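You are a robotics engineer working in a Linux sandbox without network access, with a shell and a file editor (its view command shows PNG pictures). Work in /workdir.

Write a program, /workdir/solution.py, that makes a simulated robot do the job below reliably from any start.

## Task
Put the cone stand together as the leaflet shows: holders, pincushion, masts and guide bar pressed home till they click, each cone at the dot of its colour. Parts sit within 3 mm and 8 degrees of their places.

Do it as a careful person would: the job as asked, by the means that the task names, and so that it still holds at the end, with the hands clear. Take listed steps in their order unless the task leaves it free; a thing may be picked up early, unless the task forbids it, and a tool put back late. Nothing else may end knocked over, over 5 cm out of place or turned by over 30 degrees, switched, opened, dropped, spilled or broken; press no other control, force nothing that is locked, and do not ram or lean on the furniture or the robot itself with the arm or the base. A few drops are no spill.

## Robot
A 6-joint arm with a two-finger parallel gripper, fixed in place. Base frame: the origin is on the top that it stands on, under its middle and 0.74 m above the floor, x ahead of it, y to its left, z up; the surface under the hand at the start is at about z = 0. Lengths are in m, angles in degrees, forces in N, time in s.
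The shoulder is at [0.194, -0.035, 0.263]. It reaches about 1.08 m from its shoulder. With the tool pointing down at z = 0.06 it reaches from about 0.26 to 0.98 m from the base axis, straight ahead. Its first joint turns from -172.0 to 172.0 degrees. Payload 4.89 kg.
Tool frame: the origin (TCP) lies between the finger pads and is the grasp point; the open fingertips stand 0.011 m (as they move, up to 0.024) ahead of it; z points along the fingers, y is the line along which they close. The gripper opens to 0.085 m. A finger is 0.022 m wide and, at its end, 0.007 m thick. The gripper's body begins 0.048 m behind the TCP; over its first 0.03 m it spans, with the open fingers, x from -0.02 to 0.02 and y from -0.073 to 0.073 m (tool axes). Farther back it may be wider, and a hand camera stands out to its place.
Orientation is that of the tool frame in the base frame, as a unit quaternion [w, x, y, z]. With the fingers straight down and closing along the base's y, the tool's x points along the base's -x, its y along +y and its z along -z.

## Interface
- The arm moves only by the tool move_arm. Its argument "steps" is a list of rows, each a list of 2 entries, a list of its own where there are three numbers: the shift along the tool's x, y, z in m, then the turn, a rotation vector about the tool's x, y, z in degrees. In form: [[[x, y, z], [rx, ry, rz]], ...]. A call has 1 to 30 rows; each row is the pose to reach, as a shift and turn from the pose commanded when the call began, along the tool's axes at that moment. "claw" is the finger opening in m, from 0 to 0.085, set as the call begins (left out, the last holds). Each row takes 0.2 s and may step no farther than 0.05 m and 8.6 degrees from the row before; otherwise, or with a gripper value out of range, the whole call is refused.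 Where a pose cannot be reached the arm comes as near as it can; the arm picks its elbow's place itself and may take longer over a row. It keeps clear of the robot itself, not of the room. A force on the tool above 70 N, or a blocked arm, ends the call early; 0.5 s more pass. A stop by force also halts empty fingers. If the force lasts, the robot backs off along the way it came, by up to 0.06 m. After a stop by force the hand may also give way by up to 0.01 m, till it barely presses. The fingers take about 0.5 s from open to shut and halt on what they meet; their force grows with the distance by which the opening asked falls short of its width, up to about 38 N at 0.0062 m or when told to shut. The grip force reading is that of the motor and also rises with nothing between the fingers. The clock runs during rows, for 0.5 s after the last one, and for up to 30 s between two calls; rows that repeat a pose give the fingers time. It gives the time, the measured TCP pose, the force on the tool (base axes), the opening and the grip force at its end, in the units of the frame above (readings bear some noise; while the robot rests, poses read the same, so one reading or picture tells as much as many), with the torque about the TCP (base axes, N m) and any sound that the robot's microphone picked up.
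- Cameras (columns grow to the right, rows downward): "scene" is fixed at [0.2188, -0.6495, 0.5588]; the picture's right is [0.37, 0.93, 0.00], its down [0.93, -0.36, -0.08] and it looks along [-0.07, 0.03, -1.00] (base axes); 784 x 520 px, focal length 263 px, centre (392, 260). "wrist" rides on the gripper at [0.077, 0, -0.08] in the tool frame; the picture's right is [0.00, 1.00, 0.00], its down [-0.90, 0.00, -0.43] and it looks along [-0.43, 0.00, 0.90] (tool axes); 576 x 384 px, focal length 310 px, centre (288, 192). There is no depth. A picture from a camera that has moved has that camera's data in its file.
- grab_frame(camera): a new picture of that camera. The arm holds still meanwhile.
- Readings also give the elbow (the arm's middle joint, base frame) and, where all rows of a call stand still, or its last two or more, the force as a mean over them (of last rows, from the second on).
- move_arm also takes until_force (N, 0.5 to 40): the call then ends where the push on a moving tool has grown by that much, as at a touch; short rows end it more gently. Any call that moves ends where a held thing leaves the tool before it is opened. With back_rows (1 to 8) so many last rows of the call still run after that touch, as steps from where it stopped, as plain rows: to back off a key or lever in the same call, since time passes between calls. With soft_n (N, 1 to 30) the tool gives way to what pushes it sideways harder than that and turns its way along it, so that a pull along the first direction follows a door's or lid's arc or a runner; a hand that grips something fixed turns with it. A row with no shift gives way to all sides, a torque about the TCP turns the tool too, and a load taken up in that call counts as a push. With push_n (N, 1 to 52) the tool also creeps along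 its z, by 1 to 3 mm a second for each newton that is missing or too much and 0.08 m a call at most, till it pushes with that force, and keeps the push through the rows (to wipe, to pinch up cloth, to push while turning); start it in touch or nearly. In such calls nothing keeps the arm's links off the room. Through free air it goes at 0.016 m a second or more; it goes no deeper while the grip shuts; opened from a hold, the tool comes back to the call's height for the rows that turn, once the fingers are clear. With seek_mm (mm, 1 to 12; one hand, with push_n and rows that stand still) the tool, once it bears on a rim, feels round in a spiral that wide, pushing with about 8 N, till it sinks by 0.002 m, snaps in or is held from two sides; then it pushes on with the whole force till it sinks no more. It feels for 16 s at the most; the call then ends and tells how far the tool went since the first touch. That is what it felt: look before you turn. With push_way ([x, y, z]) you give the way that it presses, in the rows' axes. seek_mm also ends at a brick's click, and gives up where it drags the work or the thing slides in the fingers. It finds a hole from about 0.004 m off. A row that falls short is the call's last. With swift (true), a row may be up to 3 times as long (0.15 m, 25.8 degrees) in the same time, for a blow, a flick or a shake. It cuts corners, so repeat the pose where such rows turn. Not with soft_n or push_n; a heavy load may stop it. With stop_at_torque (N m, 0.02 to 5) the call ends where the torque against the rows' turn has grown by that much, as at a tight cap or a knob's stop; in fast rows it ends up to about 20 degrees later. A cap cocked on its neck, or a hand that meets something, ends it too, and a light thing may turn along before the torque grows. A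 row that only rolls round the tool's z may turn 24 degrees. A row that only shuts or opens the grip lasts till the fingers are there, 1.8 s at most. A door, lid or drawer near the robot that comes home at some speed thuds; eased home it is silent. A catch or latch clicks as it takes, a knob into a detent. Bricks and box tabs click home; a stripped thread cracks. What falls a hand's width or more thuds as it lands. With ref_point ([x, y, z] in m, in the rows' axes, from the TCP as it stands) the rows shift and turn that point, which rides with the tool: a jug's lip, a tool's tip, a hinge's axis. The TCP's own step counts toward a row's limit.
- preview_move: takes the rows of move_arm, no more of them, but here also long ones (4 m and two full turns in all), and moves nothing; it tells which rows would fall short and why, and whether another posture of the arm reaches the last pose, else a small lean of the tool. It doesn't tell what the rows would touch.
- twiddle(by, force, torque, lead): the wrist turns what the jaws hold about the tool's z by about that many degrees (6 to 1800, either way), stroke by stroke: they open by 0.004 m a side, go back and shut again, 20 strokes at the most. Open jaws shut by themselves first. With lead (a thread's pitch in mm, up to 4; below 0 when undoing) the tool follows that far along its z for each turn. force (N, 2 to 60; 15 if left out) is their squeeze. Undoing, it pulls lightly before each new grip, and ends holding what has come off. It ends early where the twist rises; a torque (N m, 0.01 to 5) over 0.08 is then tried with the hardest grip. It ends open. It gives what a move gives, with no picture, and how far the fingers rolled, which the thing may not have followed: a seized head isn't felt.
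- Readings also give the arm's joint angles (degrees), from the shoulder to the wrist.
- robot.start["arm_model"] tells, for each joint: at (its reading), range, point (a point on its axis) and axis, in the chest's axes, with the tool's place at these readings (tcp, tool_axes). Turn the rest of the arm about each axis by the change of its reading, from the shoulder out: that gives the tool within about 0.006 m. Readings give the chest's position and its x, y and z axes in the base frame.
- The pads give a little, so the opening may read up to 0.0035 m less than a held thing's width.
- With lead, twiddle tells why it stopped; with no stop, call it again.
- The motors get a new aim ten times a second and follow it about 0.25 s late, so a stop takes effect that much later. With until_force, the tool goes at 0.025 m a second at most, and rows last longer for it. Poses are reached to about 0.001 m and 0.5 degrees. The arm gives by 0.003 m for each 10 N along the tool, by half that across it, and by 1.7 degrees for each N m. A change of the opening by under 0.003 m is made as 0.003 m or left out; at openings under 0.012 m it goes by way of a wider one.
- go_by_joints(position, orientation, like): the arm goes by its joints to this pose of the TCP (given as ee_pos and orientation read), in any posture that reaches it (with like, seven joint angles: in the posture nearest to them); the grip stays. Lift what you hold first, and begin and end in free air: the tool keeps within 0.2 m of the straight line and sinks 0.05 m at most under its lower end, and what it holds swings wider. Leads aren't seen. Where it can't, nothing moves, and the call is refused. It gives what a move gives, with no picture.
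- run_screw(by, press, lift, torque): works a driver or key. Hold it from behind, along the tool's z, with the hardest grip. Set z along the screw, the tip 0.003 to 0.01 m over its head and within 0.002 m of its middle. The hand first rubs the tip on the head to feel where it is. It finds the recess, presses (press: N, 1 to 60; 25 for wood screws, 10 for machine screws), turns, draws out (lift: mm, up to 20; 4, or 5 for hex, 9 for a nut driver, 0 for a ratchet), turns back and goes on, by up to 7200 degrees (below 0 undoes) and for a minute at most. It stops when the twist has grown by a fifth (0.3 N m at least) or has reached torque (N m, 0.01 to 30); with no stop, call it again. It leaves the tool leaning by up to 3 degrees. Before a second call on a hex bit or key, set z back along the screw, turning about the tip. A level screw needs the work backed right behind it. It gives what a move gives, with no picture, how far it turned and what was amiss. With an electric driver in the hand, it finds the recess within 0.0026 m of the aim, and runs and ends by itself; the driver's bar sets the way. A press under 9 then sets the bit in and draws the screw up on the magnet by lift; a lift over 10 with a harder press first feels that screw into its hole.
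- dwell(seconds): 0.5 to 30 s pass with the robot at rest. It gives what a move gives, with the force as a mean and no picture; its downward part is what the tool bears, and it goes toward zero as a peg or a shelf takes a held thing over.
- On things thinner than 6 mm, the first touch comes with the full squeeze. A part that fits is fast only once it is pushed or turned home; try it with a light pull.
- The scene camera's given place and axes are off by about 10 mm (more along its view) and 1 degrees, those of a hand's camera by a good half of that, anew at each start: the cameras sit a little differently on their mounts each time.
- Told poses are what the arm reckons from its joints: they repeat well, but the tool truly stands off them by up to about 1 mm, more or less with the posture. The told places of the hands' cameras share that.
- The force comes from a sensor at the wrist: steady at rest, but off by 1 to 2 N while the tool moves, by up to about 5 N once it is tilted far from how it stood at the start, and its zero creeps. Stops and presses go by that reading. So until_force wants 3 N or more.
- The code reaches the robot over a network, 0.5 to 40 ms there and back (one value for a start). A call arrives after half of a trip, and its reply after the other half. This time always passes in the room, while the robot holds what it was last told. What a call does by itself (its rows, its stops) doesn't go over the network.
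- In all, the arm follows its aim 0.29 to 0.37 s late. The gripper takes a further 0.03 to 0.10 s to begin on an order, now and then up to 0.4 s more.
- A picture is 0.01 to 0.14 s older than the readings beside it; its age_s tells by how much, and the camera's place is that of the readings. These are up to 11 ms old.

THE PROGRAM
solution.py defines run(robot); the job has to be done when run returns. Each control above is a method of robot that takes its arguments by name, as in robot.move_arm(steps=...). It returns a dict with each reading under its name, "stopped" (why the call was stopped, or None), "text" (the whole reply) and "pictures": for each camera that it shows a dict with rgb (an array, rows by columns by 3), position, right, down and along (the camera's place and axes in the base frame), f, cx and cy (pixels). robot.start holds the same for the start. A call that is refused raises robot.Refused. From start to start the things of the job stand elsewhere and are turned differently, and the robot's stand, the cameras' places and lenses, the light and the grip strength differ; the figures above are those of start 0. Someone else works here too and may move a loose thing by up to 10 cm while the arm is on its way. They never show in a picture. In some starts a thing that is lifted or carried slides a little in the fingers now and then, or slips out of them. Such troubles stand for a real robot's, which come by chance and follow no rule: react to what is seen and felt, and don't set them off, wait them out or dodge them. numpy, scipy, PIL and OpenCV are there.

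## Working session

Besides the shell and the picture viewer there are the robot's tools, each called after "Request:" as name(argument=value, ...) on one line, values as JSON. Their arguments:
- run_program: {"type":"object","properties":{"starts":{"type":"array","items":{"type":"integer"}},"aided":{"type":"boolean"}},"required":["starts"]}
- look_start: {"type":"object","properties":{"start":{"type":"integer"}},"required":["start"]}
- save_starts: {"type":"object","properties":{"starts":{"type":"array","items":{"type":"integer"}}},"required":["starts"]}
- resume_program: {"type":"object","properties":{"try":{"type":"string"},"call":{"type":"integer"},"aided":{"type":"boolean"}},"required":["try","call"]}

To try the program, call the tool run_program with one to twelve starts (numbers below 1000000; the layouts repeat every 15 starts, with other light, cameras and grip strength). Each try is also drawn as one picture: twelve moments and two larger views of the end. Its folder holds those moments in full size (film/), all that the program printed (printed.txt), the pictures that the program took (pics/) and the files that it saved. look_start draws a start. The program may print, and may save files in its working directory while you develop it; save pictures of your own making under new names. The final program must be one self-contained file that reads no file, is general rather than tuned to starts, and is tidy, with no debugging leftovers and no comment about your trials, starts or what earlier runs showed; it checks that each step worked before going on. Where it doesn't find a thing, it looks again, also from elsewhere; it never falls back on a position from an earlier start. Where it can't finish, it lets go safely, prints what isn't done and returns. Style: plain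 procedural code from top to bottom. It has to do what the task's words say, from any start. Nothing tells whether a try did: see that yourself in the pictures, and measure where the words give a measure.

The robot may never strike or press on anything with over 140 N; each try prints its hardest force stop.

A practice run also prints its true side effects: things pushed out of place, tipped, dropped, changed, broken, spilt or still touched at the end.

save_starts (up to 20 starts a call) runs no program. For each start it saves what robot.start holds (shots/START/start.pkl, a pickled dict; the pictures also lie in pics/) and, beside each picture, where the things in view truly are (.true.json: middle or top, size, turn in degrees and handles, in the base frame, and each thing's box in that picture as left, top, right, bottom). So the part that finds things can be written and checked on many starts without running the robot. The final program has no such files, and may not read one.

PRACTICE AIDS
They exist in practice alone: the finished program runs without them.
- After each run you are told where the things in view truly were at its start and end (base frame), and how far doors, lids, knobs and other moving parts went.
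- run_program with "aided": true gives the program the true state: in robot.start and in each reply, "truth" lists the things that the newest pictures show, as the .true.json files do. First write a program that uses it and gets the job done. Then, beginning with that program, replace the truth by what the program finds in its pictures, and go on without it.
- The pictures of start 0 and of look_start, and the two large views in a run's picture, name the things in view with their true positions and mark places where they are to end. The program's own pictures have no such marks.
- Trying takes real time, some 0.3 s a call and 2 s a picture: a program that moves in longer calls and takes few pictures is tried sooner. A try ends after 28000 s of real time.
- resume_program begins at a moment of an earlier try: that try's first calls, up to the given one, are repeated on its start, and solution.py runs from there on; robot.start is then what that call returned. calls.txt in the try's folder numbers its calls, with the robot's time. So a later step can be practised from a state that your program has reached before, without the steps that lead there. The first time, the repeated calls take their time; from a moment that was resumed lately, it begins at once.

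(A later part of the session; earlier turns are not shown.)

```bash
cd /workdir/dev && ls && cat build.sh && wc -l m*.py && cat m1*.py m2*.py m3*.py
```

```text
ba.py
build.sh
crops.py
dbg.py
e1.py
e2.py
e3.py
e4.py
e5.py
e6.py
label.py
ld.py
lg.sh
lib0.py
m1_geom.py
m2_shapes.py
m3_arm.py
m4_vision.py
m5_look.py
m6_plan.py
m7_handle.py
m8_job.py
meas.py
mont.py
old13
old_m2.py
old_m3.py
p1.py
p2.py
p3.py
p4.py
p5.py
q1.py
q2.py
sc.py
sc2.py
sfm.py
t0.py
t1.py
t10.py
t2.py
t3.py
t4.py
t5.py
t6.py
t7.py
t8.py
t9.py
v1.py
vt.py
vz.py
x1.py
x2.py
#!/bin/bash
cd /workdir/dev
cat m[1-8]_*.py > /workdir/final.py
if [ "$1" = final ]; then cp /workdir/final.py /workdir/solution.py; else cat /workdir/final.py dbg.py $1 > /workdir/solution.py; fi
python3 -m py_compile /workdir/solution.py && wc -l /workdir/solution.py
   86 m1_geom.py
  174 m2_shapes.py
  299 m3_arm.py
  347 m4_vision.py
  247 m5_look.py
  140 m6_plan.py
  210 m7_handle.py
  120 m8_job.py
   30 meas.py
    9 mont.py
 1662 total
"""Put the cone stand together: holders, pincushion, cones, masts and guide bar."""
import contextlib
import functools
import itertools
import re

import cv2
import numpy as np
from scipy.spatial import ConvexHull
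from scipy.spatial.transform import Rotation

UP = np.array([0., 0., 1.])
DOWN = np.diag([-1., 1., -1.])      # tool axes with the fingers straight down
S = {}                              # what is known of the robot and of the table


class Trouble(Exception):
    """A step did not work out; the caller may look again and try anew."""


# ---------------------------------------------------------------- small geometry

def unit(v):
    v = np.asarray(v, float)
    return v / np.maximum(np.linalg.norm(v, axis=-1, keepdims=True), 1e-12)


def turn(axis, degrees):
    """Rotation matrices about the x, y or z axis, for one angle or an array of them."""
    a = np.radians(np.asarray(degrees, float))
    i, j, k = {'x': (0, 1, 2), 'y': (1, 2, 0), 'z': (2, 0, 1)}[axis]
    R = np.zeros(a.shape + (3, 3))
    R[..., i, i] = 1
    R[..., j, j] = R[..., k, k] = np.cos(a)
    R[..., k, j] = np.sin(a)
    R[..., j, k] = -np.sin(a)
    return R


def from_rotvec(v):
    return cv2.Rodrigues(np.asarray(v, float))[0]


def to_rotvec(R):
    return Rotation.from_matrix(R).as_rotvec()


def swing(a, b):
    """The shortest rotation that takes direction a to direction b."""
    axis = np.cross(a, b)
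    if np.linalg.norm(axis) < 1e-9:
        axis = np.cross(a, [0.6, 0.8, 0.01]) * 1e-12
    return from_rotvec(axis / np.linalg.norm(axis) * np.arctan2(np.linalg.norm(axis), np.dot(a, b)))


def angle(a, b):
    return np.degrees(np.arccos(np.clip(np.dot(unit(a), unit(b)), -1, 1)))


def heading(v):
    return np.degrees(np.arctan2(v[1], v[0]))


def pose(p, R=np.eye(3)):
    """4 x 4 poses from places and rotation matrices (single ones or stacks)."""
    p, R = np.asarray(p, float), np.asarray(R, float)
    T = np.zeros(np.broadcast_shapes(p.shape[:-1], R.shape[:-2]) + (4, 4))
    T[..., :3, :3], T[..., :3, 3], T[..., 3, 3] = R, p, 1
    return T


def inverse(T):
    return np.linalg.inv(T)


def apply(T, points):
    return np.asarray(points, float) @ T[:3, :3].T + T[:3, 3]


def shifted(T, offset):
    return pose(T[..., :3, 3] + offset, T[..., :3, :3])


def nudged(T, change):
    """T after a shift and a turn (six numbers) along its own axes."""
    return T @ pose(change[:3], from_rotvec(change[3:]))


# ---------------------------------------------------------------- the things' shapes
# A shape is a list of convex solids in the thing's own frame, whose origin is the middle of the face that it seats on:
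# ('box', middle, size, colour) or ('round', (x, y), [(radius, height), ...], colour). Flat ones are marks and holes.

PLATE_TOP, PIN_TOP = 0.022, 0.084
PIN_X, PIN_Y, DOT_Y = (-0.1035, -0.0345, 0.0345, 0.1035), -0.022, -0.06
SLOT_SEAT, ROUND_SEAT = (0, 0.048, 0.038), (0.1, 0.044, 0.032)
CONE_COLOURS = ('red', 'yellow', 'green', 'blue')
TENON = ('box', (0, 0, -0.0065), (0.011, 0.005, 0.013), 'tenon')
SHAPES = {
    'holder': [('round', (0, 0), [(0.0171, 0), (0.0116, 0.044)], 'grey'),
               ('round', (0, 0), [(0.0025, 0.044)], 'dark')],
    'cone': [('round', (0, 0), [(0.026, 0.007), (0.0175, 0.0885)], 'thread'),
             ('round', (0, 0), [(0.0217, 0), (0.021, 0.007)], 'pale'),
             ('round', (0, 0), [(0.0124, 0.0885), (0.0114, 0.098)], 'pale'),
             ('round', (0, 0), [(0.0088, 0.098)], 'dark')],
    'pincushion': [('round', (0, 0), [(0.0176, 0.012), (0.0185, 0.016), (0.0174, 0.021), (0.0145, 0.026), (0.008, 0.0298), (0.002, 0.031)], 'pink'),
                   ('round', (0, 0), [(0.019, 0), (0.019, 0.012)], 'brown'),
                   ('round', (0, 0), [(0.0047, -0.01), (0.0057, -0.008), (0.0057, 0)], 'brown')],
    'lower mast': [('box', (0, 0, 0.0425), (0.024, 0.018, 0.085), 'dark green'), TENON,
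                   ('box', (0, 0, 0.085), (0.012, 0.0063, 0), 'dark')],
    'upper mast': [('box', (0, 0, 0.035), (0.021, 0.015, 0.07), 'pale'), TENON,
                   ('box', (0, 0, 0.07), (0.012, 0.0063, 0), 'dark')],
    'guide bar': [('box', (0, 0, 0.011), (0.027, 0.0175, 0.022), 'black'), TENON,
                  ('box', (0, 0, 0.0148), (0.2, 0.014, 0.0055), 'black')]
    + [('round', (x, 0), [(0.0046, 0.0185)], 'bright') for x in (-0.09, -0.035, 0.035, 0.09)],
    'base': [('box', (0, 0, 0.013), (0.29, 0.145, 0.018), 'white'),
             ('box', (0, 0, 0.002), (0.25, 0.1, 0.004), None),
             ('box', (0, 0.048, 0.03), (0.028, 0.022, 0.016), None),
             ('round', ROUND_SEAT[:2], [(0.0155, PLATE_TOP), (0.0155, ROUND_SEAT[2])], None)]
    + [('round', (x, PIN_Y), [(0.002, PLATE_TOP), (0.002, PIN_TOP)], None) for x in PIN_X]
    + [('round', (x, DOT_Y), [(0.006, PLATE_TOP)], 'dark') for x in PIN_X]
    + [('box', SLOT_SEAT, (0.012, 0.0063, 0), 'dark'), ('round', ROUND_SEAT[:2], [(0.0064, ROUND_SEAT[2])], 'dark')],
    'cone board': [('box', (0, 0, 0.0045), (0.21, 0.27, 0.009), 'wood')],
    'mast board': [('box', (0, 0, 0.0095), (0.21, 0.27, 0.019), 'wood')],
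    'leaflet': [('box', (0, 0, 0), (0.42, 0.297, 0.002), 'pale')],
    'robot stand': [('box', (0.015, -0.04, 0.085), (0.275, 0.345, 0.032), None),
                    ('round', (0, 0), [(0.11, 0), (0.11, 0.08)], None),
                    ('round', (0.06, 0), [(0.07, 0.1), (0.07, 0.33)], None),
                    ('round', (-0.085, -0.17), [(0.038, 0.1), (0.038, 1.0)], None)],
}
MARKS = ('dark', 'bright')
PARTS = ('holder', 'pincushion', 'cone', 'lower mast', 'upper mast', 'guide bar')
# How each shape may rest, as (tilt about its x axis, tilt about its y axis).
RESTS = {'holder': [(0, 0), (0, 84), (0, 98), (0, 112), (0, 180)], 'cone': [(0, 0), (0, 96)],
         'pincushion': [(0, 0), (0, 37), (0, 90), (0, 120), (0, 155)],
         'lower mast': [(0, 0), (90, 0), (0, 90)], 'upper mast': [(0, 0), (90, 0), (0, 90)],
         'guide bar': [(0, 0), (45, 0), (90, 0), (180, 0)],
         'base': [(0, 0)], 'cone board': [(0, 0)], 'mast board': [(0, 0)], 'leaflet': [(63, 0)]}
# The tilts at which a part may be let go on the bare mat; a holder that leans a little rights itself.
STEADY = {'holder': [(0, 0), (0, 14), (0, 98)], 'cone': [(0, 0), (0, 96)], 'pincushion': [(0, 37), (0, 120)],
          'lower mast': [(90, 0)], 'upper mast': [(90, 0)], 'guide bar': [(90, 0), (180, 0)]}
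# How far above its seat a part first meets its pin or hole, and how far above it the part may stick unless it is pressed.
ENTRY = {'holder': PIN_TOP - PLATE_TOP, 'cone': PIN_TOP - PLATE_TOP, 'pincushion': 0.01, 'lower mast': 0.013, 'upper mast': 0.013, 'guide bar': 0.013}
STICKS = {'holder': 0.033, 'cone': 0.003, 'pincushion': 0.005, 'lower mast': 0.005, 'upper mast': 0.005, 'guide bar': 0.005}


def corners(solid):
    """Points whose convex hull is the solid."""
    form, at, size, _ = solid
    if form == 'box':
        return np.array(list(itertools.product((-0.5, 0.5), repeat=3))) * size + at
    around = turn('z', np.arange(0, 360, 10))[:, :, 0]
    return np.vstack([around * radius + [at[0], at[1], height] for radius, height in size])


@functools.cache
def hulls(shape):
    """Each solid's corners, bounding planes (none for a mark) and colour."""
    return [(corners(solid), None if solid[3] in MARKS else np.unique(ConvexHull(corners(solid)).equations.round(7), axis=0), solid[3])
            for solid in SHAPES[shape]]


@functools.cache
def bounds(shape):
    """All corners of a shape, their middle and the radius of the ball that holds them."""
    points = np.vstack([hull[0] for hull in hulls(shape)])
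    centre = (points.min(0) + points.max(0)) / 2
    return points, centre, np.linalg.norm(points - centre, axis=1).max()


def middle(thing):
    return apply(thing['T'], bounds(thing['shape'])[1])


def is_round(shape):
    return SHAPES[shape][0][0] == 'round'


def resting(shape, R):
    """The pose in which the shape, turned by R, touches the table with its middle over the origin."""
    points, centre, _ = bounds(shape)
    return pose([*-(R @ centre)[:2], -(points @ R[2]).min()], R)


def solid_distance(solid, local):
    form, at, size, _ = solid
    if form == 'box':
        over = np.abs(local - at) - np.array(size) / 2
    else:
        radius, height = np.array(size).T
        side = np.hypot(local[..., 0] - at[0], local[..., 1] - at[1]) - np.interp(local[..., 2], height, radius)
        over = np.stack([side, np.maximum(height[0] - local[..., 2], local[..., 2] - height[-1])], -1)
    return np.linalg.norm(np.maximum(over, 0), axis=-1) + np.minimum(over.max(-1), 0)


def distance_to(thing, points):
    """Distance from points to a thing; below zero inside it."""
    local = (points - thing['T'][:3, 3]) @ thing['T'][:3, :3]
    return np.min([solid_distance(solid, local) for solid in SHAPES[thing['shape']] if solid[3] not in MARKS], 0)


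@functools.cache
def skin(shape, spacing=0.012):
    """Points spread over a shape's surface."""
    points = []
    for form, at, size, _ in SHAPES[shape]:
        if form == 'box':
            axes = [np.linspace(-0.5, 0.5, int(s / spacing) + 2) for s in size]
            grid = np.stack(np.meshgrid(*axes), -1).reshape(-1, 3)
            points.append(grid[np.abs(grid).max(1) > 0.499] * size + at)
        else:
            radius, height = np.array(size).T
            around = turn('z', np.arange(0, 360, 30))[:, :, 0]
            for h in np.linspace(height[0], height[-1], int(np.ptp(height) / spacing) + 2):
                points.append(around * np.interp(h, height, radius) + [at[0], at[1], h])
    return np.vstack(points)


def named(name):
    return next(thing for thing in S['things'] if thing['name'] == name)


def others(*skip):
    """The things whose places are known, but for these."""
    return [thing for thing in S['things'] if thing['T'] is not None and not any(thing is one for one in skip)]


def free_seats(part):
    """Where a part may go, in the base's frame."""
    shape = part['shape']
    if shape == 'holder':
        taken = [thing['seat'][0, 3] for thing in S['things'] if thing['shape'] == 'holder' and 'seat' in thing and thing is not part]
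        return np.array([(x, PIN_Y, PLATE_TOP) for x in PIN_X if x not in taken])
    if shape == 'cone':
        return np.array([(PIN_X[S['dots'].index(part['colour'])], PIN_Y, PLATE_TOP)])
    return np.array([ROUND_SEAT if shape == 'pincushion' else SLOT_SEAT + UP * {'lower mast': 0, 'upper mast': 0.085, 'guide bar': 0.155}[shape]])


def seat_under(part):
    """The seat in which a part stands, home or not, as a pose in the base's frame; None if it stands in none."""
    if part['shape'] not in PARTS:
        return None
    local = inverse(named('base')['T']) @ part['T']
    askew = angle(local[:3, 2], UP) > 6 or not is_round(part['shape']) and abs(local[0, 0]) < 0.99
    for place in free_seats(part):
        off = local[:3, 3] - place
        if not askew and np.linalg.norm(off[:2]) < 0.0035 and -0.003 < off[2] < STICKS[part['shape']]:
            return pose(place)
    return None


def seats_below(part):
    """Poses in which a part would stand in a seat close to where it was last seen."""
    poses = named('base')['T'] @ pose(free_seats(part))
    return [shifted(T, lift * UP) for T in poses for lift in np.arange(0, STICKS[part['shape']], 0.009)
            if 'seen' in part and np.linalg.norm((T[:3, 3] - part['seen'])[:2]) < 0.04]


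def inside_table(points):
    """How far points lie inside the table's edge."""
    return -(points[..., :2] @ S['table'][:, :2].T + S['table'][:, 2]).max(-1)


# ---------------------------------------------------------------- the arm and the room it needs

SHOULDER = np.array([0.06, 0, 0.263])
UPPER_ARM, FOREARM, SIDE_STEP, WRIST_LINK, HAND_LENGTH = 0.425, 0.392, 0.134, 0.1, 0.242
JOINT_RANGE = np.array([[-165, 165], [-90, 108], [12, 157], [-60, 268], [14, 166], [-170, 170]])
OPEN, EMPTY = 0.085, 0.0015     # finger openings
OWN_ROOM = 0.25                 # the free radius around the first joint's axis
OVERHANG = 0.06                 # how far the arm freely reaches past the table's edge; what stands beyond is unknown
# What is asked of a way, the most first: the gap to known things, a height above anything loose, and the leeway past the overhang.
DEMANDS = ((0.025, 0.125, 0.004), (0.012, 0.115, 0.01), (0.005, 0.115, 0.02), (0.005, -1, 0.02), (0.005, -1, 0.1))


def joints(T):
    """Joint angles for tool poses, in the posture that the arm starts in; NaN where out of reach."""
    w = T[..., :3, 3] - HAND_LENGTH * T[..., :3, 2] - SHOULDER
    with np.errstate(invalid='ignore'):
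        out = np.sqrt(w[..., 0] ** 2 + w[..., 1] ** 2 - SIDE_STEP ** 2)
        pan = np.arctan2(w[..., 1], w[..., 0]) - np.arctan2(SIDE_STEP, out)
        M = turn('z', -np.degrees(pan)) @ T[..., :3, :3] @ DOWN
        pitch = np.arctan2(M[..., 0, 2], M[..., 2, 2])
        x, z = out - WRIST_LINK * np.cos(pitch), w[..., 2] + WRIST_LINK * np.sin(pitch)
        elbow = np.arccos((x * x + z * z - UPPER_ARM ** 2 - FOREARM ** 2) / (2 * UPPER_ARM * FOREARM))
        lift = np.arctan2(x, z) - np.arctan2(FOREARM * np.sin(elbow), UPPER_ARM + FOREARM * np.cos(elbow))
        return np.degrees(np.stack([pan, lift, elbow, lift + elbow - pitch, np.arccos(np.clip(-M[..., 1, 2], -1, 1)),
                                    -np.arctan2(M[..., 1, 0], M[..., 1, 1])], -1))


def tool_axes(q):
    pitch = q[..., 1] + q[..., 2] - q[..., 3]
    return turn('z', q[..., 0]) @ turn('y', pitch) @ turn('x', 90 - q[..., 4]) @ turn('z', -q[..., 5]) @ DOWN


def in_reach(T, spare=0):
    q = joints(T)
    return ((q > JOINT_RANGE[:, 0] + spare) & (q < JOINT_RANGE[:, 1] - spare * np.array([1, 1, 0.1, 1, 1, 1]))).all(-1)


def effort(T):
    """How far the joints have to turn to get to these poses, in full turns."""
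    return np.nan_to_num(np.abs(joints(T) - joints(S['at'])).sum(-1) / 360, nan=1)


def fingertip(opening):
    """How far the fingertips stand ahead of the TCP at this opening."""
    return np.sqrt(0.0571 ** 2 - (opening / 2 - 0.005) ** 2) - 0.0327


def hand_balls(opening):
    """Balls (x, y, z, radius) in the tool frame that fill the fingers, the gripper, its camera and the wrist."""
    tip, y = fingertip(opening), opening / 2
    half = [(x, y + 0.0035, tip - 0.0035 - back, 0.0035) for x in (-0.0075, 0, 0.0075) for back in np.linspace(0, 0.03, 6)]
    half += [(x, y + out, tip, 0) for x in (-0.011, 0.011) for out in (0, 0.007)]
    half += [(x, y + 0.004 + r, tip - back, r) for x in (-0.005, 0.005) for back, r in ((0.014, 0.005), (0.024, 0.007), (0.036, 0.009))]
    crank = 0.68 - 9.4 * opening
    joint, knuckle = np.array([y + 0.024, tip - 0.05]), [0.0306 + 0.0317 * np.cos(crank), 0.0317 * np.sin(crank) - 0.0835]
    half += [(x, *(joint + (knuckle - joint) * share), 0.01) for x in (-0.004, 0.004) for share in np.linspace(0, 1, 5)]
    half += [(x, y + 0.008, tip - 0.047, 0.008) for x in (-0.012, 0.012)] + [(0, side, -0.068, 0.021) for side in (0.01, 0.03)]
    balls = half + [(x, -y, z, r) for x, y, z, r in half]
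    balls += [(0, 0, z, 0.042) for z in (-0.112, -0.14, -0.17, -0.2, -0.23, -0.26)]
    lens = S['mount'][:3, 3]
    balls += [(lens[0] + 0.006, 0, lens[2] - 0.015, 0.027), (0.055, 0, -0.11, 0.015), (-0.04, 0, -0.108, 0.029)]
    return np.array(balls)


def placed_points(T, points):
    return points @ T[:, :3, :3].transpose(0, 2, 1) + T[:, None, :3, 3]


def distance_to_rod(points, start, end):
    along = (end - start)[..., None, :]
    offset = points - start[..., None, :]
    share = ((offset * along).sum(-1) / (along ** 2).sum(-1)).clip(0, 1)
    return np.linalg.norm(offset - share[..., None] * along, axis=-1)


def body(T, opening, load=None):
    """Balls that fill the hand, a load (points in the tool frame) and the arm at each pose, and the hand's gap to the robot itself."""
    q = joints(T)
    plane = turn('z', q[:, 0])
    side, upper = plane[:, :, 1], (plane @ turn('y', q[:, 1]))[:, :, 2]
    link = (plane @ turn('y', q[:, 1] + q[:, 2] - q[:, 3]))[:, :, 0]

    balls = hand_balls(opening) if load is None else np.vstack([hand_balls(opening), np.c_[load, np.zeros(len(load))]])
    hand, radii = placed_points(T, balls[:, :3]), balls[:, 3]
    root = SHOULDER + 0.138 * side
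    own_gap = np.min([(distance_to_rod(hand, start, end) - radii).min(1) - thickness for start, end, thickness in (
        (root - 0.1 * side, root + 0.02 * side, 0.097), (root, root + 0.4 * upper, 0.078), (SHOULDER - 0.1 * UP, SHOULDER + 0.02 * UP, 0.088))], 0)

    second = T[:, :3, 3] - HAND_LENGTH * T[:, :3, 2] - WRIST_LINK * link
    first, elbow = second - 0.127 * side, SHOULDER + UPPER_ARM * upper + 0.007 * side
    arm = [second + link * s for s in (-0.02, 0.02, 0.06)] + [first + side * s for s in (-0.02, 0.02, 0.06, 0.095)]
    arm += [first + (elbow - first) * s for s in np.linspace(0.1, 1, 10)] + [root + upper * s for s in np.linspace(0.15, 0.42, 6)]
    housing = [elbow, root + UPPER_ARM * upper]
    return np.concatenate([hand, np.stack(arm + housing, 1)], 1), np.r_[radii, np.full(len(arm), 0.049), 0.062, 0.077], own_gap


def excess(T, opening):
    """By how much hand and arm reach farther past the table's edge than they freely may."""
    middles, radii, _ = body(T.reshape(-1, 4, 4), opening)
    outside = np.minimum(-inside_table(middles) - S['overhang'], np.linalg.norm(middles[..., :2] - SHOULDER[:2], axis=-1) - OWN_ROOM)
    return np.nan_to_num((outside + radii).max(1).clip(0), nan=0.3)


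def clearance(T, opening, skip=(), load=None):
    """The least gap that hand, arm and load keep at each pose; -1 where the arm cannot go.

    The fingers' gaps to the table and the boards count double, since those are well known."""
    T = T.reshape(-1, 4, 4)
    result = np.full(len(T), -1.)
    good = in_reach(T)
    for stopped in S['stops']:
        good &= np.abs(joints(T) - stopped)[:, :5].max(1) > 4
    middles, radii, own_gap = body(T[good], opening, load)
    double = np.broadcast_to(1 + (radii < 0.012), middles.shape[:2])
    gaps = double * (middles[..., 2] - radii)
    for thing in others(*skip):
        near = np.linalg.norm(middles - middle(thing), axis=-1) - radii < bounds(thing['shape'])[2] + 0.05
        weight = double[near] if 'board' in thing['shape'] else 1
        gaps[near] = np.minimum(gaps[near], weight * (distance_to(thing, middles[near]) - np.broadcast_to(radii, near.shape)[near]))
    result[good] = np.where(own_gap > 0, gaps.min(1), -1)
    return result


def roomy(T, gap):
    """Which poses leave the arm this gap, and leeway in its joints, without reaching far past the table."""
    good = in_reach(T, 6)
    good[good] = (clearance(T[good], S['width'], [S['held']], load_points()) > gap) & (excess(T[good], S['width']) == 0)
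    return good


# ---------------------------------------------------------------- moving

def note(reply):
    """Keep a reply's readings, and the sounds of parts that snap home or pop out."""
    w, x, y, z = reply['orientation']
    S['at'] = pose(reply['ee_pos'], Rotation.from_quat([x, y, z, w]).as_matrix())
    S['width'] = reply['grip_width']
    heard = ' '.join(re.findall('heard: (.*)', reply.get('text', '')))
    S['sounds'] += re.findall('snap|pop', heard.replace('click', 'snap'))
    return reply


def send(way, **options):
    """Go through these poses, a row for each. Gives why the robot stopped early, if it did."""
    rows = [[T[:3, 3].tolist(), np.degrees(to_rotvec(T[:3, :3])).tolist()] for T in inverse(S['at']) @ np.array(way)]
    try:
        reply = note(S['robot'].move_arm(steps=rows, **options))
    except S['robot'].Refused as refusal:
        raise Trouble(f'a move was refused: {refusal}')
    held = S['held']
    if held and S['width'] < max(EMPTY, 0.7 * held['width']):
        held.update(width=S['width'], turned=True)
        raise Trouble(f"the {held['name']} slipped {'out of' if S['width'] < EMPTY else 'round in'} the fingers")
    return reply['stopped'] or ('out of reach' if 'out of reach' in reply['text'] else None)


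def stay(rows=3, **options):
    return send([S['at']] * rows, **options)


def line(start, end, shares):
    """Poses at these shares of the way from start to end: the TCP goes straight and the wrist's joints turn evenly."""
    q0, q1 = joints(start), joints(end)
    shares = np.asarray(shares)[:, None]
    turning = to_rotvec(start[:3, :3].T @ end[:3, :3])
    if np.isfinite([q0, q1]).all() and (np.linalg.norm(turning) > 0.2 or abs(q1[5] - q0[5]) > 90):
        axes = tool_axes(q0 + (q1 - q0) * shares)
    else:
        axes = start[:3, :3] @ Rotation.from_rotvec(turning * shares).as_matrix()
    return pose(start[:3, 3] + (end[:3, 3] - start[:3, 3]) * shares, axes)


def full_rows(start, end):
    """How many rows at full speed the way from start to end takes."""
    axes = line(start, end, np.linspace(0, 1, 21))[:, :3, :3]
    fastest = np.degrees(np.linalg.norm(to_rotvec(axes[:-1].transpose(0, 2, 1) @ axes[1:]), axis=1)).max()
    return max(np.linalg.norm(end[:3, 3] - start[:3, 3]) / 0.04, fastest * 20 / 8)


def back_off(way, why):
    """After a stop on a way: go back along it a little, and shun that posture from now on."""
    S['stops'].append(joints(S['at']))
    if 'blocked' in why:
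        S['overhang'] = max(S['overhang'] - 0.015, 0.02)
    apart = np.array([full_rows(S['at'], T) for T in way])
    earlier = [T for T, rows in zip(way[:apart.argmin()], apart) if rows > 1.2] or way[:1]
    send(line(S['at'], earlier[-1], np.linspace(0, 1, 13)[1:]))


def glide(*corners):
    """Go from corner to corner, starting and stopping softly at each."""
    calls, start = [[]], S['at']
    for corner in corners:
        pieces = int(full_rows(start, corner) / 18) + 1
        for end in line(start, corner, np.arange(1, pieces + 1) / pieces):
            span = full_rows(start, end)
            rows = min(int(max(1.57 * span, 4.6 * np.sqrt(span))) + 1, 30)
            if len(calls[-1]) + rows > 30:
                calls.append([])
            calls[-1] += list(line(start, end, (1 - np.cos(np.pi * np.arange(1, rows + 1) / rows)) / 2))
            start = end
    for way in calls:
        start, why = S['at'], send(way)
        if why:
            back_off([start] + way, why)
            raise Trouble(f'the arm was stopped: {why}')


def feel(end, force, slack, step=0.005):
    """Go slowly and straight toward a pose, till a touch. Tells whether the tool got within the slack of it.

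    The force reading wavers while the tool moves, so a touch that comes too early is tried again a little harder."""
    for harder in (0, 2):
        rows = int(np.linalg.norm(end[:3, 3] - S['at'][:3, 3]) / step) + 1
        send(line(S['at'], end, np.linspace(0, 1, min(rows, 30) + 1)[1:]), until_force=force + harder)
        if np.linalg.norm(end[:3, 3] - S['at'][:3, 3]) < slack:
            return True
    return False


def backed(T, distance):
    """Tool poses drawn back along the fingers."""
    return shifted(T, -distance * T[..., :3, 2])


def load_points():
    held = S['held']
    return apply(held['grip'], skin(held['shape'])) if held else None


def routes(start, end):
    """Ways from start to end as lists of corners, the shortest first."""
    yield [end]
    mid = (start[:3, 3] + end[:3, 3]) / 2 - SHOULDER
    outward = unit(mid * [1, 1, 0])
    # close to the robot's stand, the way begins or ends with a step away from it
    away = [0.06 * turn('z', a)[:, 0] + rise * UP for rise in (0.04, 0) for a in (0, -90, 90)]
    steps = [[T] + [shifted(T, step) for step in away if np.linalg.norm(T[:2, 3]) < 0.35] for T in (start, end)]
    for first, last in itertools.product(*steps):
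        for height in (0.16, 0.2, 0.25, 0.31, 0.38):
            a, b = (shifted(T, UP * max(height - T[2, 3], 0)) for T in (first, last))
            ways = [[a, b]]
            for reach in (0.55, 0.42, 0.68):
                via = pose(SHOULDER * [1, 1, 0] + outward * reach + UP * height, line(start, end, [0.5])[0, :3, :3])
                # near the robot or the edge of its reach there is no room to turn: get away first, and turn in the open
                turned = [pose(via[:3, 3], T[:3, :3]) for T in (start, end)]
                ways += [[via], [a, via, b], [a, via], [via, b], [a, *turned, b], turned, [backed(first, 0.06), *turned, backed(last, 0.06)]]
            yield from ([first, *way, last, end] for way in ways)


def grade(start, end, ends, end_gaps, end_excess):
    """The first of the demands that a leg of a way meets. Close to the way's ends, no more is asked than holds there."""
    if not in_reach(end):
        return len(DEMANDS)
    fine, load = line(start, end, np.linspace(0, 1, int(2.5 * full_rows(start, end)) + 2)[1:]), load_points()
    offsets = fine[:, None, :3, 3] - ends[:, :3, 3]
    away, aside = np.linalg.norm(offsets, axis=2), np.linalg.norm(offsets[..., :2], axis=2)
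    heights = placed_points(fine, np.array([[0, 0, 0.025]]) if load is None else load)[..., 2].min(1)
    gaps = clearance(fine, S['width'], [S['held']], load)
    getting_free = (gaps == -1) & (end_gaps[0] == -1) & (away[:, 0] < 0.05)
    enough = (np.maximum(end_gaps, -0.1) - 0.002 + away / 6).min(1)
    beyond = excess(fine, S['width']) - (end_excess - aside / 4).max(1).clip(0)
    for k, (gap, height, leeway) in enumerate(DEMANDS):
        if ((gaps >= np.minimum(gap, enough)) & ((heights > height) | (aside.min(1) < 0.05)) & (beyond < leeway) | getting_free).all():
            return k
    return len(DEMANDS)


def free_way(end):
    """The corners of a way to a pose through free air; None if there is none."""
    ends, grades = np.array([S['at'], end]), {}
    end_gaps, end_excess = clearance(ends, S['width'], [S['held']], load_points()), excess(ends, S['width'])
    for demand in range(len(DEMANDS) * int(end_gaps[1] > -1)):
        for corners in routes(*ends):
            legs = [(a, b) for a, b in zip([ends[0]] + corners, corners) if np.abs(a - b).max() > 1e-6] or [ends]
            for a, b in legs:
                key = a.tobytes() + b.tobytes()
                if key not in grades:
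                    grades[key] = grade(a, b, ends, end_gaps, end_excess)
                if grades[key] > demand:
                    break
            else:
                return [b for _, b in legs]
    return None


def visit(end):
    """Go to a pose if there is a free way to it."""
    way = free_way(end)
    if way:
        glide(*way)
    return bool(way)


def travel(end):
    if not visit(end):
        raise Trouble('there is no free way')
```

```bash
cd /workdir/dev && cat m4*.py
```

```text
# ---------------------------------------------------------------- pictures
# A pixel's hue is its warmth, its red against green and its lightness, on a log scale and counted from the table mat's.
# A colour is one or more boxes of such hues.

HUE = np.array([[0.55, 0.28, -0.83], [0.83, -1.38, 0.55], [1 / 3, 1 / 3, 1 / 3]], np.float32)
COLOURS = {'mat': [((-0.08, 0.04), (-0.04, 0.04), (-0.8, 0.35))],
           'wood': [((0.28, 0.5), (0.14, 0.25), (-0.8, 0.7))],
           'brown': [((0.3, 0.75), (0.29, 0.5), (-1.2, 0.3)), ((0.25, 0.7), (0.2, 0.5), (-1.3, -0.4))],
           'grey': [((-0.15, 0.06), (0.17, 0.28), (-1.0, 0.33))],
           'white': [((0, 0.13), (0.15, 0.26), (0.2, 1.2))],
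           'pale': [((0.03, 0.22), (0.16, 0.27), (-0.35, 1.2))],
           'black': [((-0.25, 0.05), (0.17, 0.3), (-2, 0.3)), ((-0.25, 0.22), (0.17, 0.3), (-2, -0.7))],
           'red': [((0.36, 0.75), (0.85, 1.4), (-1.6, -0.2))],
           'yellow': [((0.8, 1.5), (-0.5, -0.1), (-1.2, 0.5))],
           'green': [((-0.2, 0.15), (-0.8, -0.42), (-1.5, -0.1))],
           'blue': [((-0.95, -0.45), (0.15, 0.42), (-1.5, 0))],
           'pink': [((0.1, 0.31), (0.75, 1.1), (-0.9, 0.45))],
           'dark green': [((-0.2, 0.3), (-0.3, -0.11), (-1.2, 0.5)), ((-0.05, 0.33), (-0.3, 0.06), (-1.2, -0.45))]}


def hue_of(rgb):
    hue = np.log(rgb + 4) @ HUE.T - S['mat']
    hue[..., 0] += 0.2 * np.minimum(hue[..., 2] + 0.1, 0)       # shade is warmer than light
    return hue


def likeness(hue, colour):
    """How well hues fit a colour, from 0 to 1."""
    best = 0
    for box in COLOURS[colour]:
        off = sum((np.maximum(np.maximum(low - hue[..., k], hue[..., k] - high), 0) / soft) ** 2
                  for k, ((low, high), soft) in enumerate(zip(box, (0.06, 0.05, 0.15))))
        best = np.maximum(best, np.exp(-off))
    return best


def mat_hue(views):
    """The hue of the green mat, which fills much of these views, as their camera renders it."""
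    hues = np.vstack([(np.log(cv2.GaussianBlur(view['rgb'], (0, 0), 1.5)[::5, ::5] + 4) @ HUE.T).reshape(-1, 3) for view in views])
    inside = (hues[:, 1] < -0.1) & (hues[:, 2] > 3.7)
    for _ in range(4):
        if not inside.any():
            raise Trouble('the table is not in sight')
        inside = (np.abs(hues - np.median(hues[inside], 0)) < [0.08, 0.06, 0.6]).all(1)
    return np.median(hues[inside], 0)


def colour_map(view, colour):
    """The likeness of a view's pixels to a colour; NaN where the fingers hide the view."""
    if colour not in view['maps']:
        like = likeness(hue_of(cv2.GaussianBlur(view['rgb'], (0, 0), 0.8)), colour)
        view['maps'][colour] = np.where(view['clear'], like, np.nan).astype(np.float16)
    return view['maps'][colour]


def camera_pose(picture):
    """The camera's pose as told: x to the picture's right, y down, z along its view."""
    axes = np.array([picture['right'], picture['down'], picture['along']], float).T
    return pose(picture['position'], Rotation.from_matrix(axes).as_matrix())


def camera(view):
    return view['tool'] @ S['mount']


def pixels(view, seen):
    """Where points, given in the camera's axes, fall in the picture."""
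    return seen[..., :2] / np.maximum(seen[..., 2:], 1e-3) * view['f'] + view['centre']


def project(view, points):
    return pixels(view, apply(inverse(camera(view)), points))


def pick_pixels(image, uv, outside):
    u, v = np.moveaxis(np.rint(uv).astype(int), -1, 0)
    height, width = image.shape
    return np.where((u > 1) & (v > 1) & (u < width - 2) & (v < height - 2), image[v.clip(0, height - 1), u.clip(0, width - 1)], outside)


def clear_of_fingers(view, opening):
    """The pixels of a picture of the hand's camera that the fingers leave free."""
    clear = np.ones(view['rgb'].shape[:2], np.uint8)
    tip, y = fingertip(opening), opening / 2

    def rim(half_width, inner, outer, z):
        return list(itertools.product((-half_width, half_width), (inner, outer), [z]))

    pad = rim(0.011, y - 0.0005, y + 0.008, tip) + rim(0.011, y - 0.0005, y + 0.008, tip - 0.038)
    finger = rim(0.008, y + 0.005, y + 0.015, tip - 0.014) + rim(0.014, y + 0.003, y + 0.024, tip - 0.036)
    links = rim(0.018, y + 0.003, y + 0.02, tip - 0.04) + rim(0.018, 0.008, 0.072, -0.062)
    for side, points in itertools.product((1, -1), (pad, finger, links)):
        uv = pixels(view, apply(inverse(S['mount']), np.array(points) * [1, side, 1]))
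        cv2.fillConvexPoly(clear, cv2.convexHull(np.rint(uv).astype(np.int32)), 0)
    return cv2.erode(clear, np.ones((5, 5) if S['calibrated'] else (25, 25), np.uint8)) > 0


def as_view(picture, opening=None):
    """A picture with the tool's pose that it was taken from; no opening is given where it shows no fingers."""
    view = dict(rgb=np.asarray(picture['rgb'], np.float32), f=picture['f'], centre=np.array([picture['cx'], picture['cy']]) - 0.5,
                tool=camera_pose(picture) @ inverse(S['told mount']), maps={})
    view['clear'] = np.ones(view['rgb'].shape[:2], bool) if opening is None else clear_of_fingers(view, opening)
    return view


def behind(eye, points, shape, T, but=None):
    """Which points a shape hides from the eye; its solid number `but` does not count."""
    hidden = np.zeros(len(points), bool)
    _, centre, radius = bounds(shape)
    eye, points = apply(inverse(T), eye), apply(inverse(T), points)
    rays = points - eye
    if not len(points) or np.linalg.norm(np.cross(unit(rays), centre - eye), axis=1).min() > radius:
        return hidden
    for k, (_, planes, _) in enumerate(hulls(shape)):
        if planes is not None and k != but:
            rate = rays @ planes[:, :3].T + 1e-12
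            share = -(planes[:, :3] @ eye + planes[:, 3]) / rate
            enter, leave = np.where(rate < 0, share, 0).max(1), np.where(rate > 0, share, 9).min(1)
            hidden |= (enter < leave) & ((1 - enter) * np.linalg.norm(rays, axis=1) > 0.001)
    return hidden


def in_sight(view, points, thing=None):
    """Which points lie in the picture, hidden neither by the fingers nor by another thing."""
    seen = pick_pixels(view['clear'], project(view, points), False)
    for other in others(thing):
        if 'board' not in other['shape'] and not (other['shape'] == 'base' and points[:, 2].min() < 0.05):
            seen[seen] = ~behind(camera(view)[:3, 3], points[seen], other['shape'], other['T'])
    return seen


def outline(view, thing, T, wanted, most=120):
    """For each wanted solid of a thing at pose T: its colour, and points and outward normals along its edge in the view."""
    to_camera = inverse(camera(view)) @ T
    eye = inverse(to_camera)[:3, 3]
    for number, (points, _, colour) in enumerate(hulls(thing['shape'])):
        seen = apply(to_camera, points)
        if colour == 'tenon':       # it shows only on a part that lies
            colour = hulls(thing['shape'])[0][2] if T[2, 2] < 0.8 else None
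        if colour is None or ('marks' if colour in MARKS else 'solids') not in wanted or seen[:, 2].min() < 0.02:
            continue
        uv = pixels(view, seen)
        ring = cv2.convexHull(uv.astype(np.float32), returnPoints=False)[:, 0]
        ring = np.r_[ring, ring[0]]
        along = np.r_[0, np.cumsum(np.linalg.norm(np.diff(uv[ring], axis=0), axis=1))]
        count = int(np.clip(along[-1] / (2 if colour in MARKS else 4), 4, most))
        at = (np.arange(count) + 0.5) * along[-1] / count
        k = np.clip(np.searchsorted(along, at) - 1, 0, len(ring) - 2)
        share = ((at - along[k]) / (along[k + 1] - along[k] + 1e-9))[:, None]
        edge = points[ring[k]] * (1 - share) + points[ring[k + 1]] * share
        normals = unit(uv[ring[k + 1]] - uv[ring[k]])[:, ::-1] * [1, -1]
        free = ~behind(eye, edge, thing['shape'], np.eye(4), number)
        if free.any():
            yield thing.get('colour') if colour == 'thread' else colour, edge[free], normals[free]


def edges(view, thing, reach, wanted):
    """Look across a thing's outline, this many pixels each way, for its edge in the picture.

    Gives the outline's points and normals, the pixels of the edge, how sure each is, and how far off it lies."""
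    found = [np.zeros((0, 9))]
    for colour, points, normals in outline(view, thing, thing['T'], wanted):
        seen = in_sight(view, apply(thing['T'], points), thing)
        points, normals = points[seen], normals[seen]
        if not len(points):
            continue
        uv = project(view, apply(thing['T'], points))
        steps = np.arange(-2 * reach - 4, 2 * reach + 5) / 2
        across = uv[:, None] + normals[:, None] * steps[:, None]
        along = (normals[:, ::-1] * [1, -1])[:, None]
        rgb = sum(cv2.remap(view['rgb'], (across + along * s).astype(np.float32), None, cv2.INTER_LINEAR, borderMode=cv2.BORDER_REPLICATE)
                  for s in (-1, 0, 1)) / 3
        slope = np.linalg.norm(rgb[:, 6:-2] - rgb[:, 2:-6], axis=2)
        inner, outer = rgb[:, :-8], rgb[:, 8:]
        if colour in MARKS:
            change = np.log((outer.min(2) + 10) / (inner.min(2) + 10)) * (2 if colour == 'dark' else -2)
        else:
            change = likeness(hue_of(inner), colour) - 0.7 * likeness(hue_of(outer), colour)
        sure = change.clip(0.05, 1) * np.minimum(slope / (0.12 * (inner + outer).mean(2) + 8), 1) * pick_pixels(view['clear'], across[:, 4:-4], 0)
        peak = (slope[:, 1:-1] >= slope[:, :-2]) & (slope[:, 1:-1] > slope[:, 2:])
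        k = (peak * (sure * slope ** 0.3 * np.exp(-0.7 * (steps[4:-4] / reach) ** 2))[:, 1:-1]).argmax(1) + 1
        rows = np.arange(len(k))
        before, top, after = slope[rows, k - 1], slope[rows, k], slope[rows, k + 1]
        off = steps[4:-4][k] + 0.25 * ((after - before) / np.maximum(2 * top - before - after, 1e-3)).clip(-1, 1)
        found.append(np.c_[points, normals, uv + normals * off[:, None], sure[rows, k] * peak[rows, k - 1], off])
    found = np.vstack(found)
    return found[:, :3], found[:, 3:5], found[:, 5:7], found[:, 7], found[:, 8]


def support(thing, views, wanted=('solids', 'marks')):
    """The share of a thing's outline that the views bear out; what is hidden counts a little against it."""
    sure, off = np.concatenate([edges(view, thing, 3, wanted)[3:] for view in views], 1)
    whole = sum(len(points) for view in views for _, points, _ in outline(view, thing, thing['T'], wanted))
    return (sure * np.exp(-(off / 1.5) ** 2)).sum() / (0.7 * len(sure) + 0.3 * whole + 10)


def fit(thing, views, reaches, slack, axes=np.eye(3), wanted=('solids', 'marks')):
    """Move a thing till its outline lies on the edges in the views.

    slack tells how far it may be off: shifts in mm, then turns in degrees, along the axes. Six more numbers free the camera's mount too."""
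    slack = np.array(slack) * np.resize(np.repeat([0.001, np.pi / 180], 3), len(slack))
    frame, mount = pose(middle(thing), axes), S['mount']
    local = inverse(frame) @ thing['T']
    x = np.zeros(len(slack))

    def poses(x):
        return nudged(frame, x[:6]) @ local, nudged(mount, x[6:]) if len(x) > 6 else mount

    def misfit(x):
        T, lens = poses(x)
        return np.concatenate([((pixels(view, apply(inverse(view['tool'] @ lens) @ T, points)) - uv) * normals).sum(1)
                               for view, (points, normals, uv, _, _) in zip(views, found)])

    for reach in reaches:
        found = [edges(view, thing, reach, wanted) for view in views]
        sure = np.concatenate([f[3] for f in found])
        slopes = np.stack([misfit(x + 1e-5 * e) - misfit(x) for e in np.eye(len(x))], 1) / 1e-5
        for _ in range(4):
            miss = misfit(x)
            weighted = slopes * (0.2 * sure / (1 + (miss * 3.5 / reach) ** 2) ** 2)[:, None]
            x = x - np.linalg.solve(weighted.T @ slopes + np.diag(slack ** -2.), weighted.T @ miss + x / slack ** 2)
        thing['T'], S['mount'] = poses(x)


def grain_of(shape):
    """The step of a search for this shape."""
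    return 0.012 if shape not in PARTS else 0.005 if shape == 'cone' else 0.003


def grid(low, high, step):
    return np.stack(np.meshgrid(np.arange(low[0], high[0] + 1e-6, step), np.arange(low[1], high[1] + 1e-6, step), [0.]), -1)[:, :, 0]


def covered(view, things, spread):
    """The pixels of a view that these things cover, and a rim around them."""
    mask = np.zeros(view['clear'].shape, np.uint8)
    for thing in things:
        for points, planes, _ in hulls(thing['shape']):
            seen = apply(inverse(camera(view)) @ thing['T'], points)
            if planes is not None and seen[:, 2].min() > 0.02:
                cv2.fillConvexPoly(mask, cv2.convexHull(np.rint(pixels(view, seen)).astype(np.int32)), 1)
    return cv2.dilate(mask, np.ones((spread, spread), np.uint8)) > 0


def likely_spots(thing, views, count, near=None, radius=1.3):
    """Places where the views agree on a patch of the thing's colour and about its size."""
    shape = thing['shape']
    colours = [thing.get('colour') or SHAPES[shape][0][3]] + ['brown'] * (shape == 'pincushion')
    step = 1.5 * grain_of(shape)
    width = np.sort(np.ptp(hulls(shape)[0][0], axis=0))[1]
    margin = 0.05 + width / 2
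    low, high = (S['table box'] if near is None else near[:2] + [[-radius], [radius]]) + [[-margin], [margin]]
    spots = grid(low, high, step)
    heights = {round(apply(resting(shape, turn('x', a) @ turn('y', b)), bounds(shape)[1])[2], 2) for a, b in RESTS[shape]}
    known = [other for other in others(thing) if 'board' not in other['shape'] and (other['shape'] != 'base' or near is None)]
    maps = [np.where(covered(view, known, 3), np.nan, np.max([colour_map(view, c) for c in colours], 0)) for view in views]
    peaks = []
    for height in heights:
        points = spots + UP * (height + 0.006 * (shape in PARTS))
        like = np.array([pick_pixels(image, project(view, points), np.nan) for view, image in zip(views, maps)], np.float32)
        votes = np.nansum(like, 0) / (np.isfinite(like).sum(0) + 0.4).astype(np.float32)
        votes = cv2.GaussianBlur(votes, (0, 0), 0.25 * width / step) - 0.8 * cv2.GaussianBlur(votes, (0, 0), (1.2 * width + 0.01) / step)
        top = (votes == cv2.dilate(votes, np.ones((5, 5)))) & (votes > 0.04) & (inside_table(points) > -margin)
        peaks += list(zip(votes[top], points[top]))
    chosen = []
    for _, point in sorted(peaks, key=lambda peak: -peak[0]):
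        taken = any(distance_to(other, point) < 0.002 for other in others(thing) if (other['shape'] in PARTS) == (shape in PARTS))
        too_far = near is not None and np.linalg.norm(point[:2] - near[:2]) > radius
        if not taken and not too_far and all(np.linalg.norm(point[:2] - p[:2]) > 3 * grain_of(shape) for p in chosen):
            chosen.append(point)
        if len(chosen) == count:
            break
    return chosen


def guesses(thing, views, spot):
    """Try the thing's rests in all headings around a spot; the best of each rest as (score, pose)."""
    shape = thing['shape']
    grain, radius = grain_of(shape), bounds(shape)[2]
    span = grain * (3 if shape in PARTS else 12 if shape == 'leaflet' else 5)
    around = grid([-span, -span], [span, span], grain).reshape(-1, 3)
    shifts = np.vstack([around + UP * lift for lift in ((0, 0.008, 0.02) if shape in PARTS else [0])])
    best = []
    for about_x, about_y in RESTS[shape]:
        upright = about_x % 180 == 0 and about_y % 180 == 0
        sweep = 1 if upright and is_round(shape) else 180 if upright else 360
        tried = []
        for yaw in np.arange(0, sweep, np.degrees(1.8 * grain / radius)):
            T = shifted(resting(shape, turn('z', yaw) @ turn('x', about_x) @ turn('y', about_y)), spot * [1, 1, 0])
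            total, count = np.zeros(len(shifts)), np.zeros(len(shifts))
            for view in views:
                to_camera = inverse(camera(view))
                for colour, points, normals in outline(view, thing, T, ['solids'], 28):
                    seen = apply(to_camera @ T, points) + (shifts @ to_camera[:3, :3].T)[:, None]
                    uv, probe = pixels(view, seen), normals * grain * view['f'] / seen[..., 2:]
                    like = colour_map(view, colour)
                    step = pick_pixels(like, uv - probe, np.nan).astype(np.float32) - pick_pixels(like, uv + probe, np.nan)
                    weight = 0.4 if colour == 'pale' and shape == 'cone' else 1
                    total, count = total + weight * np.nansum(step, 1), count + weight * np.isfinite(step).sum(1)
            score = total / (count + (12 if shape in PARTS else 80))
            tried.append((score.max(), yaw, shifted(T, shifts[score.argmax()])))
        tried.sort(key=lambda t: -t[0])
        best += tried[:1] + [t for t in tried if abs((t[1] - tried[0][1] + 180) % 360 - 180) > 60][:1]
    return [(score, T) for score, _, T in best]


def tilt_of(T):
    return angle(T[:3, 2], UP)


def settle(thing, views, reaches=(8, 5, 3, 2)):
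    """Fit a thing that rests on the table; one that is nearly upright is taken to be upright."""
    if thing['shape'] in PARTS:
        fit(thing, views, reaches, [10, 10, 4, 8, 8, 15])
        if tilt_of(thing['T']) > 5:
            return
        frame = pose(middle(thing))
        thing['T'] = frame @ pose([0, 0, 0], swing(thing['T'][:3, 2], UP)) @ inverse(frame) @ thing['T']
        fit(thing, views, reaches[-2:], [5, 5, 3, 0.01, 0.01, 10])
    else:
        fit(thing, views, reaches, [20, 20, 0.1, 0.01, 0.01, 8], wanted=['solids'])


def locate(thing, views, near=None, radius=1.3, count=4):
    """Search the views for a thing, anywhere on the table or near a place. Sets its best pose and gives that pose's support."""
    tried, last = [], thing['T']
    for spot in likely_spots(thing, views, count, near, radius):
        good = [view for view in views if thing['shape'] not in PARTS or in_sight(view, spot[None], thing)[0]]
        good = sorted(good, key=lambda view: np.linalg.norm(camera(view)[:3, 3] - spot))[:4 if thing['shape'] in PARTS else 9]
        if good:
            tried += [(score, T, good) for score, T in guesses(thing, good, spot)]
    tried.sort(key=lambda t: -t[0])
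    tried = [t for t in tried[:6] if t[0] > 0.55 * tried[0][0]]
    if thing['shape'] in PARTS:     # it may be where it was, or have fallen into a seat there
        tried += [(0, T, views) for T in [last] + seats_below(thing) if T is not None]
    best = (0.3 if thing['shape'] in PARTS else 0.1, None)
    for score, T, good in tried:
        thing['T'] = T
        settle(thing, good, (6, 4, 3, 2) if thing['shape'] in PARTS else (14, 10, 8))
        merit = support(thing, good) if thing['shape'] in PARTS else score
        clash = any(distance_to(other, middle(thing)) < 0 for other in others(thing)) and seat_under(thing) is None
        if merit > best[0] and not clash:
            best = (merit, thing['T'])
    thing['T'] = best[1]
    return 0 if best[1] is None else best[0]
```

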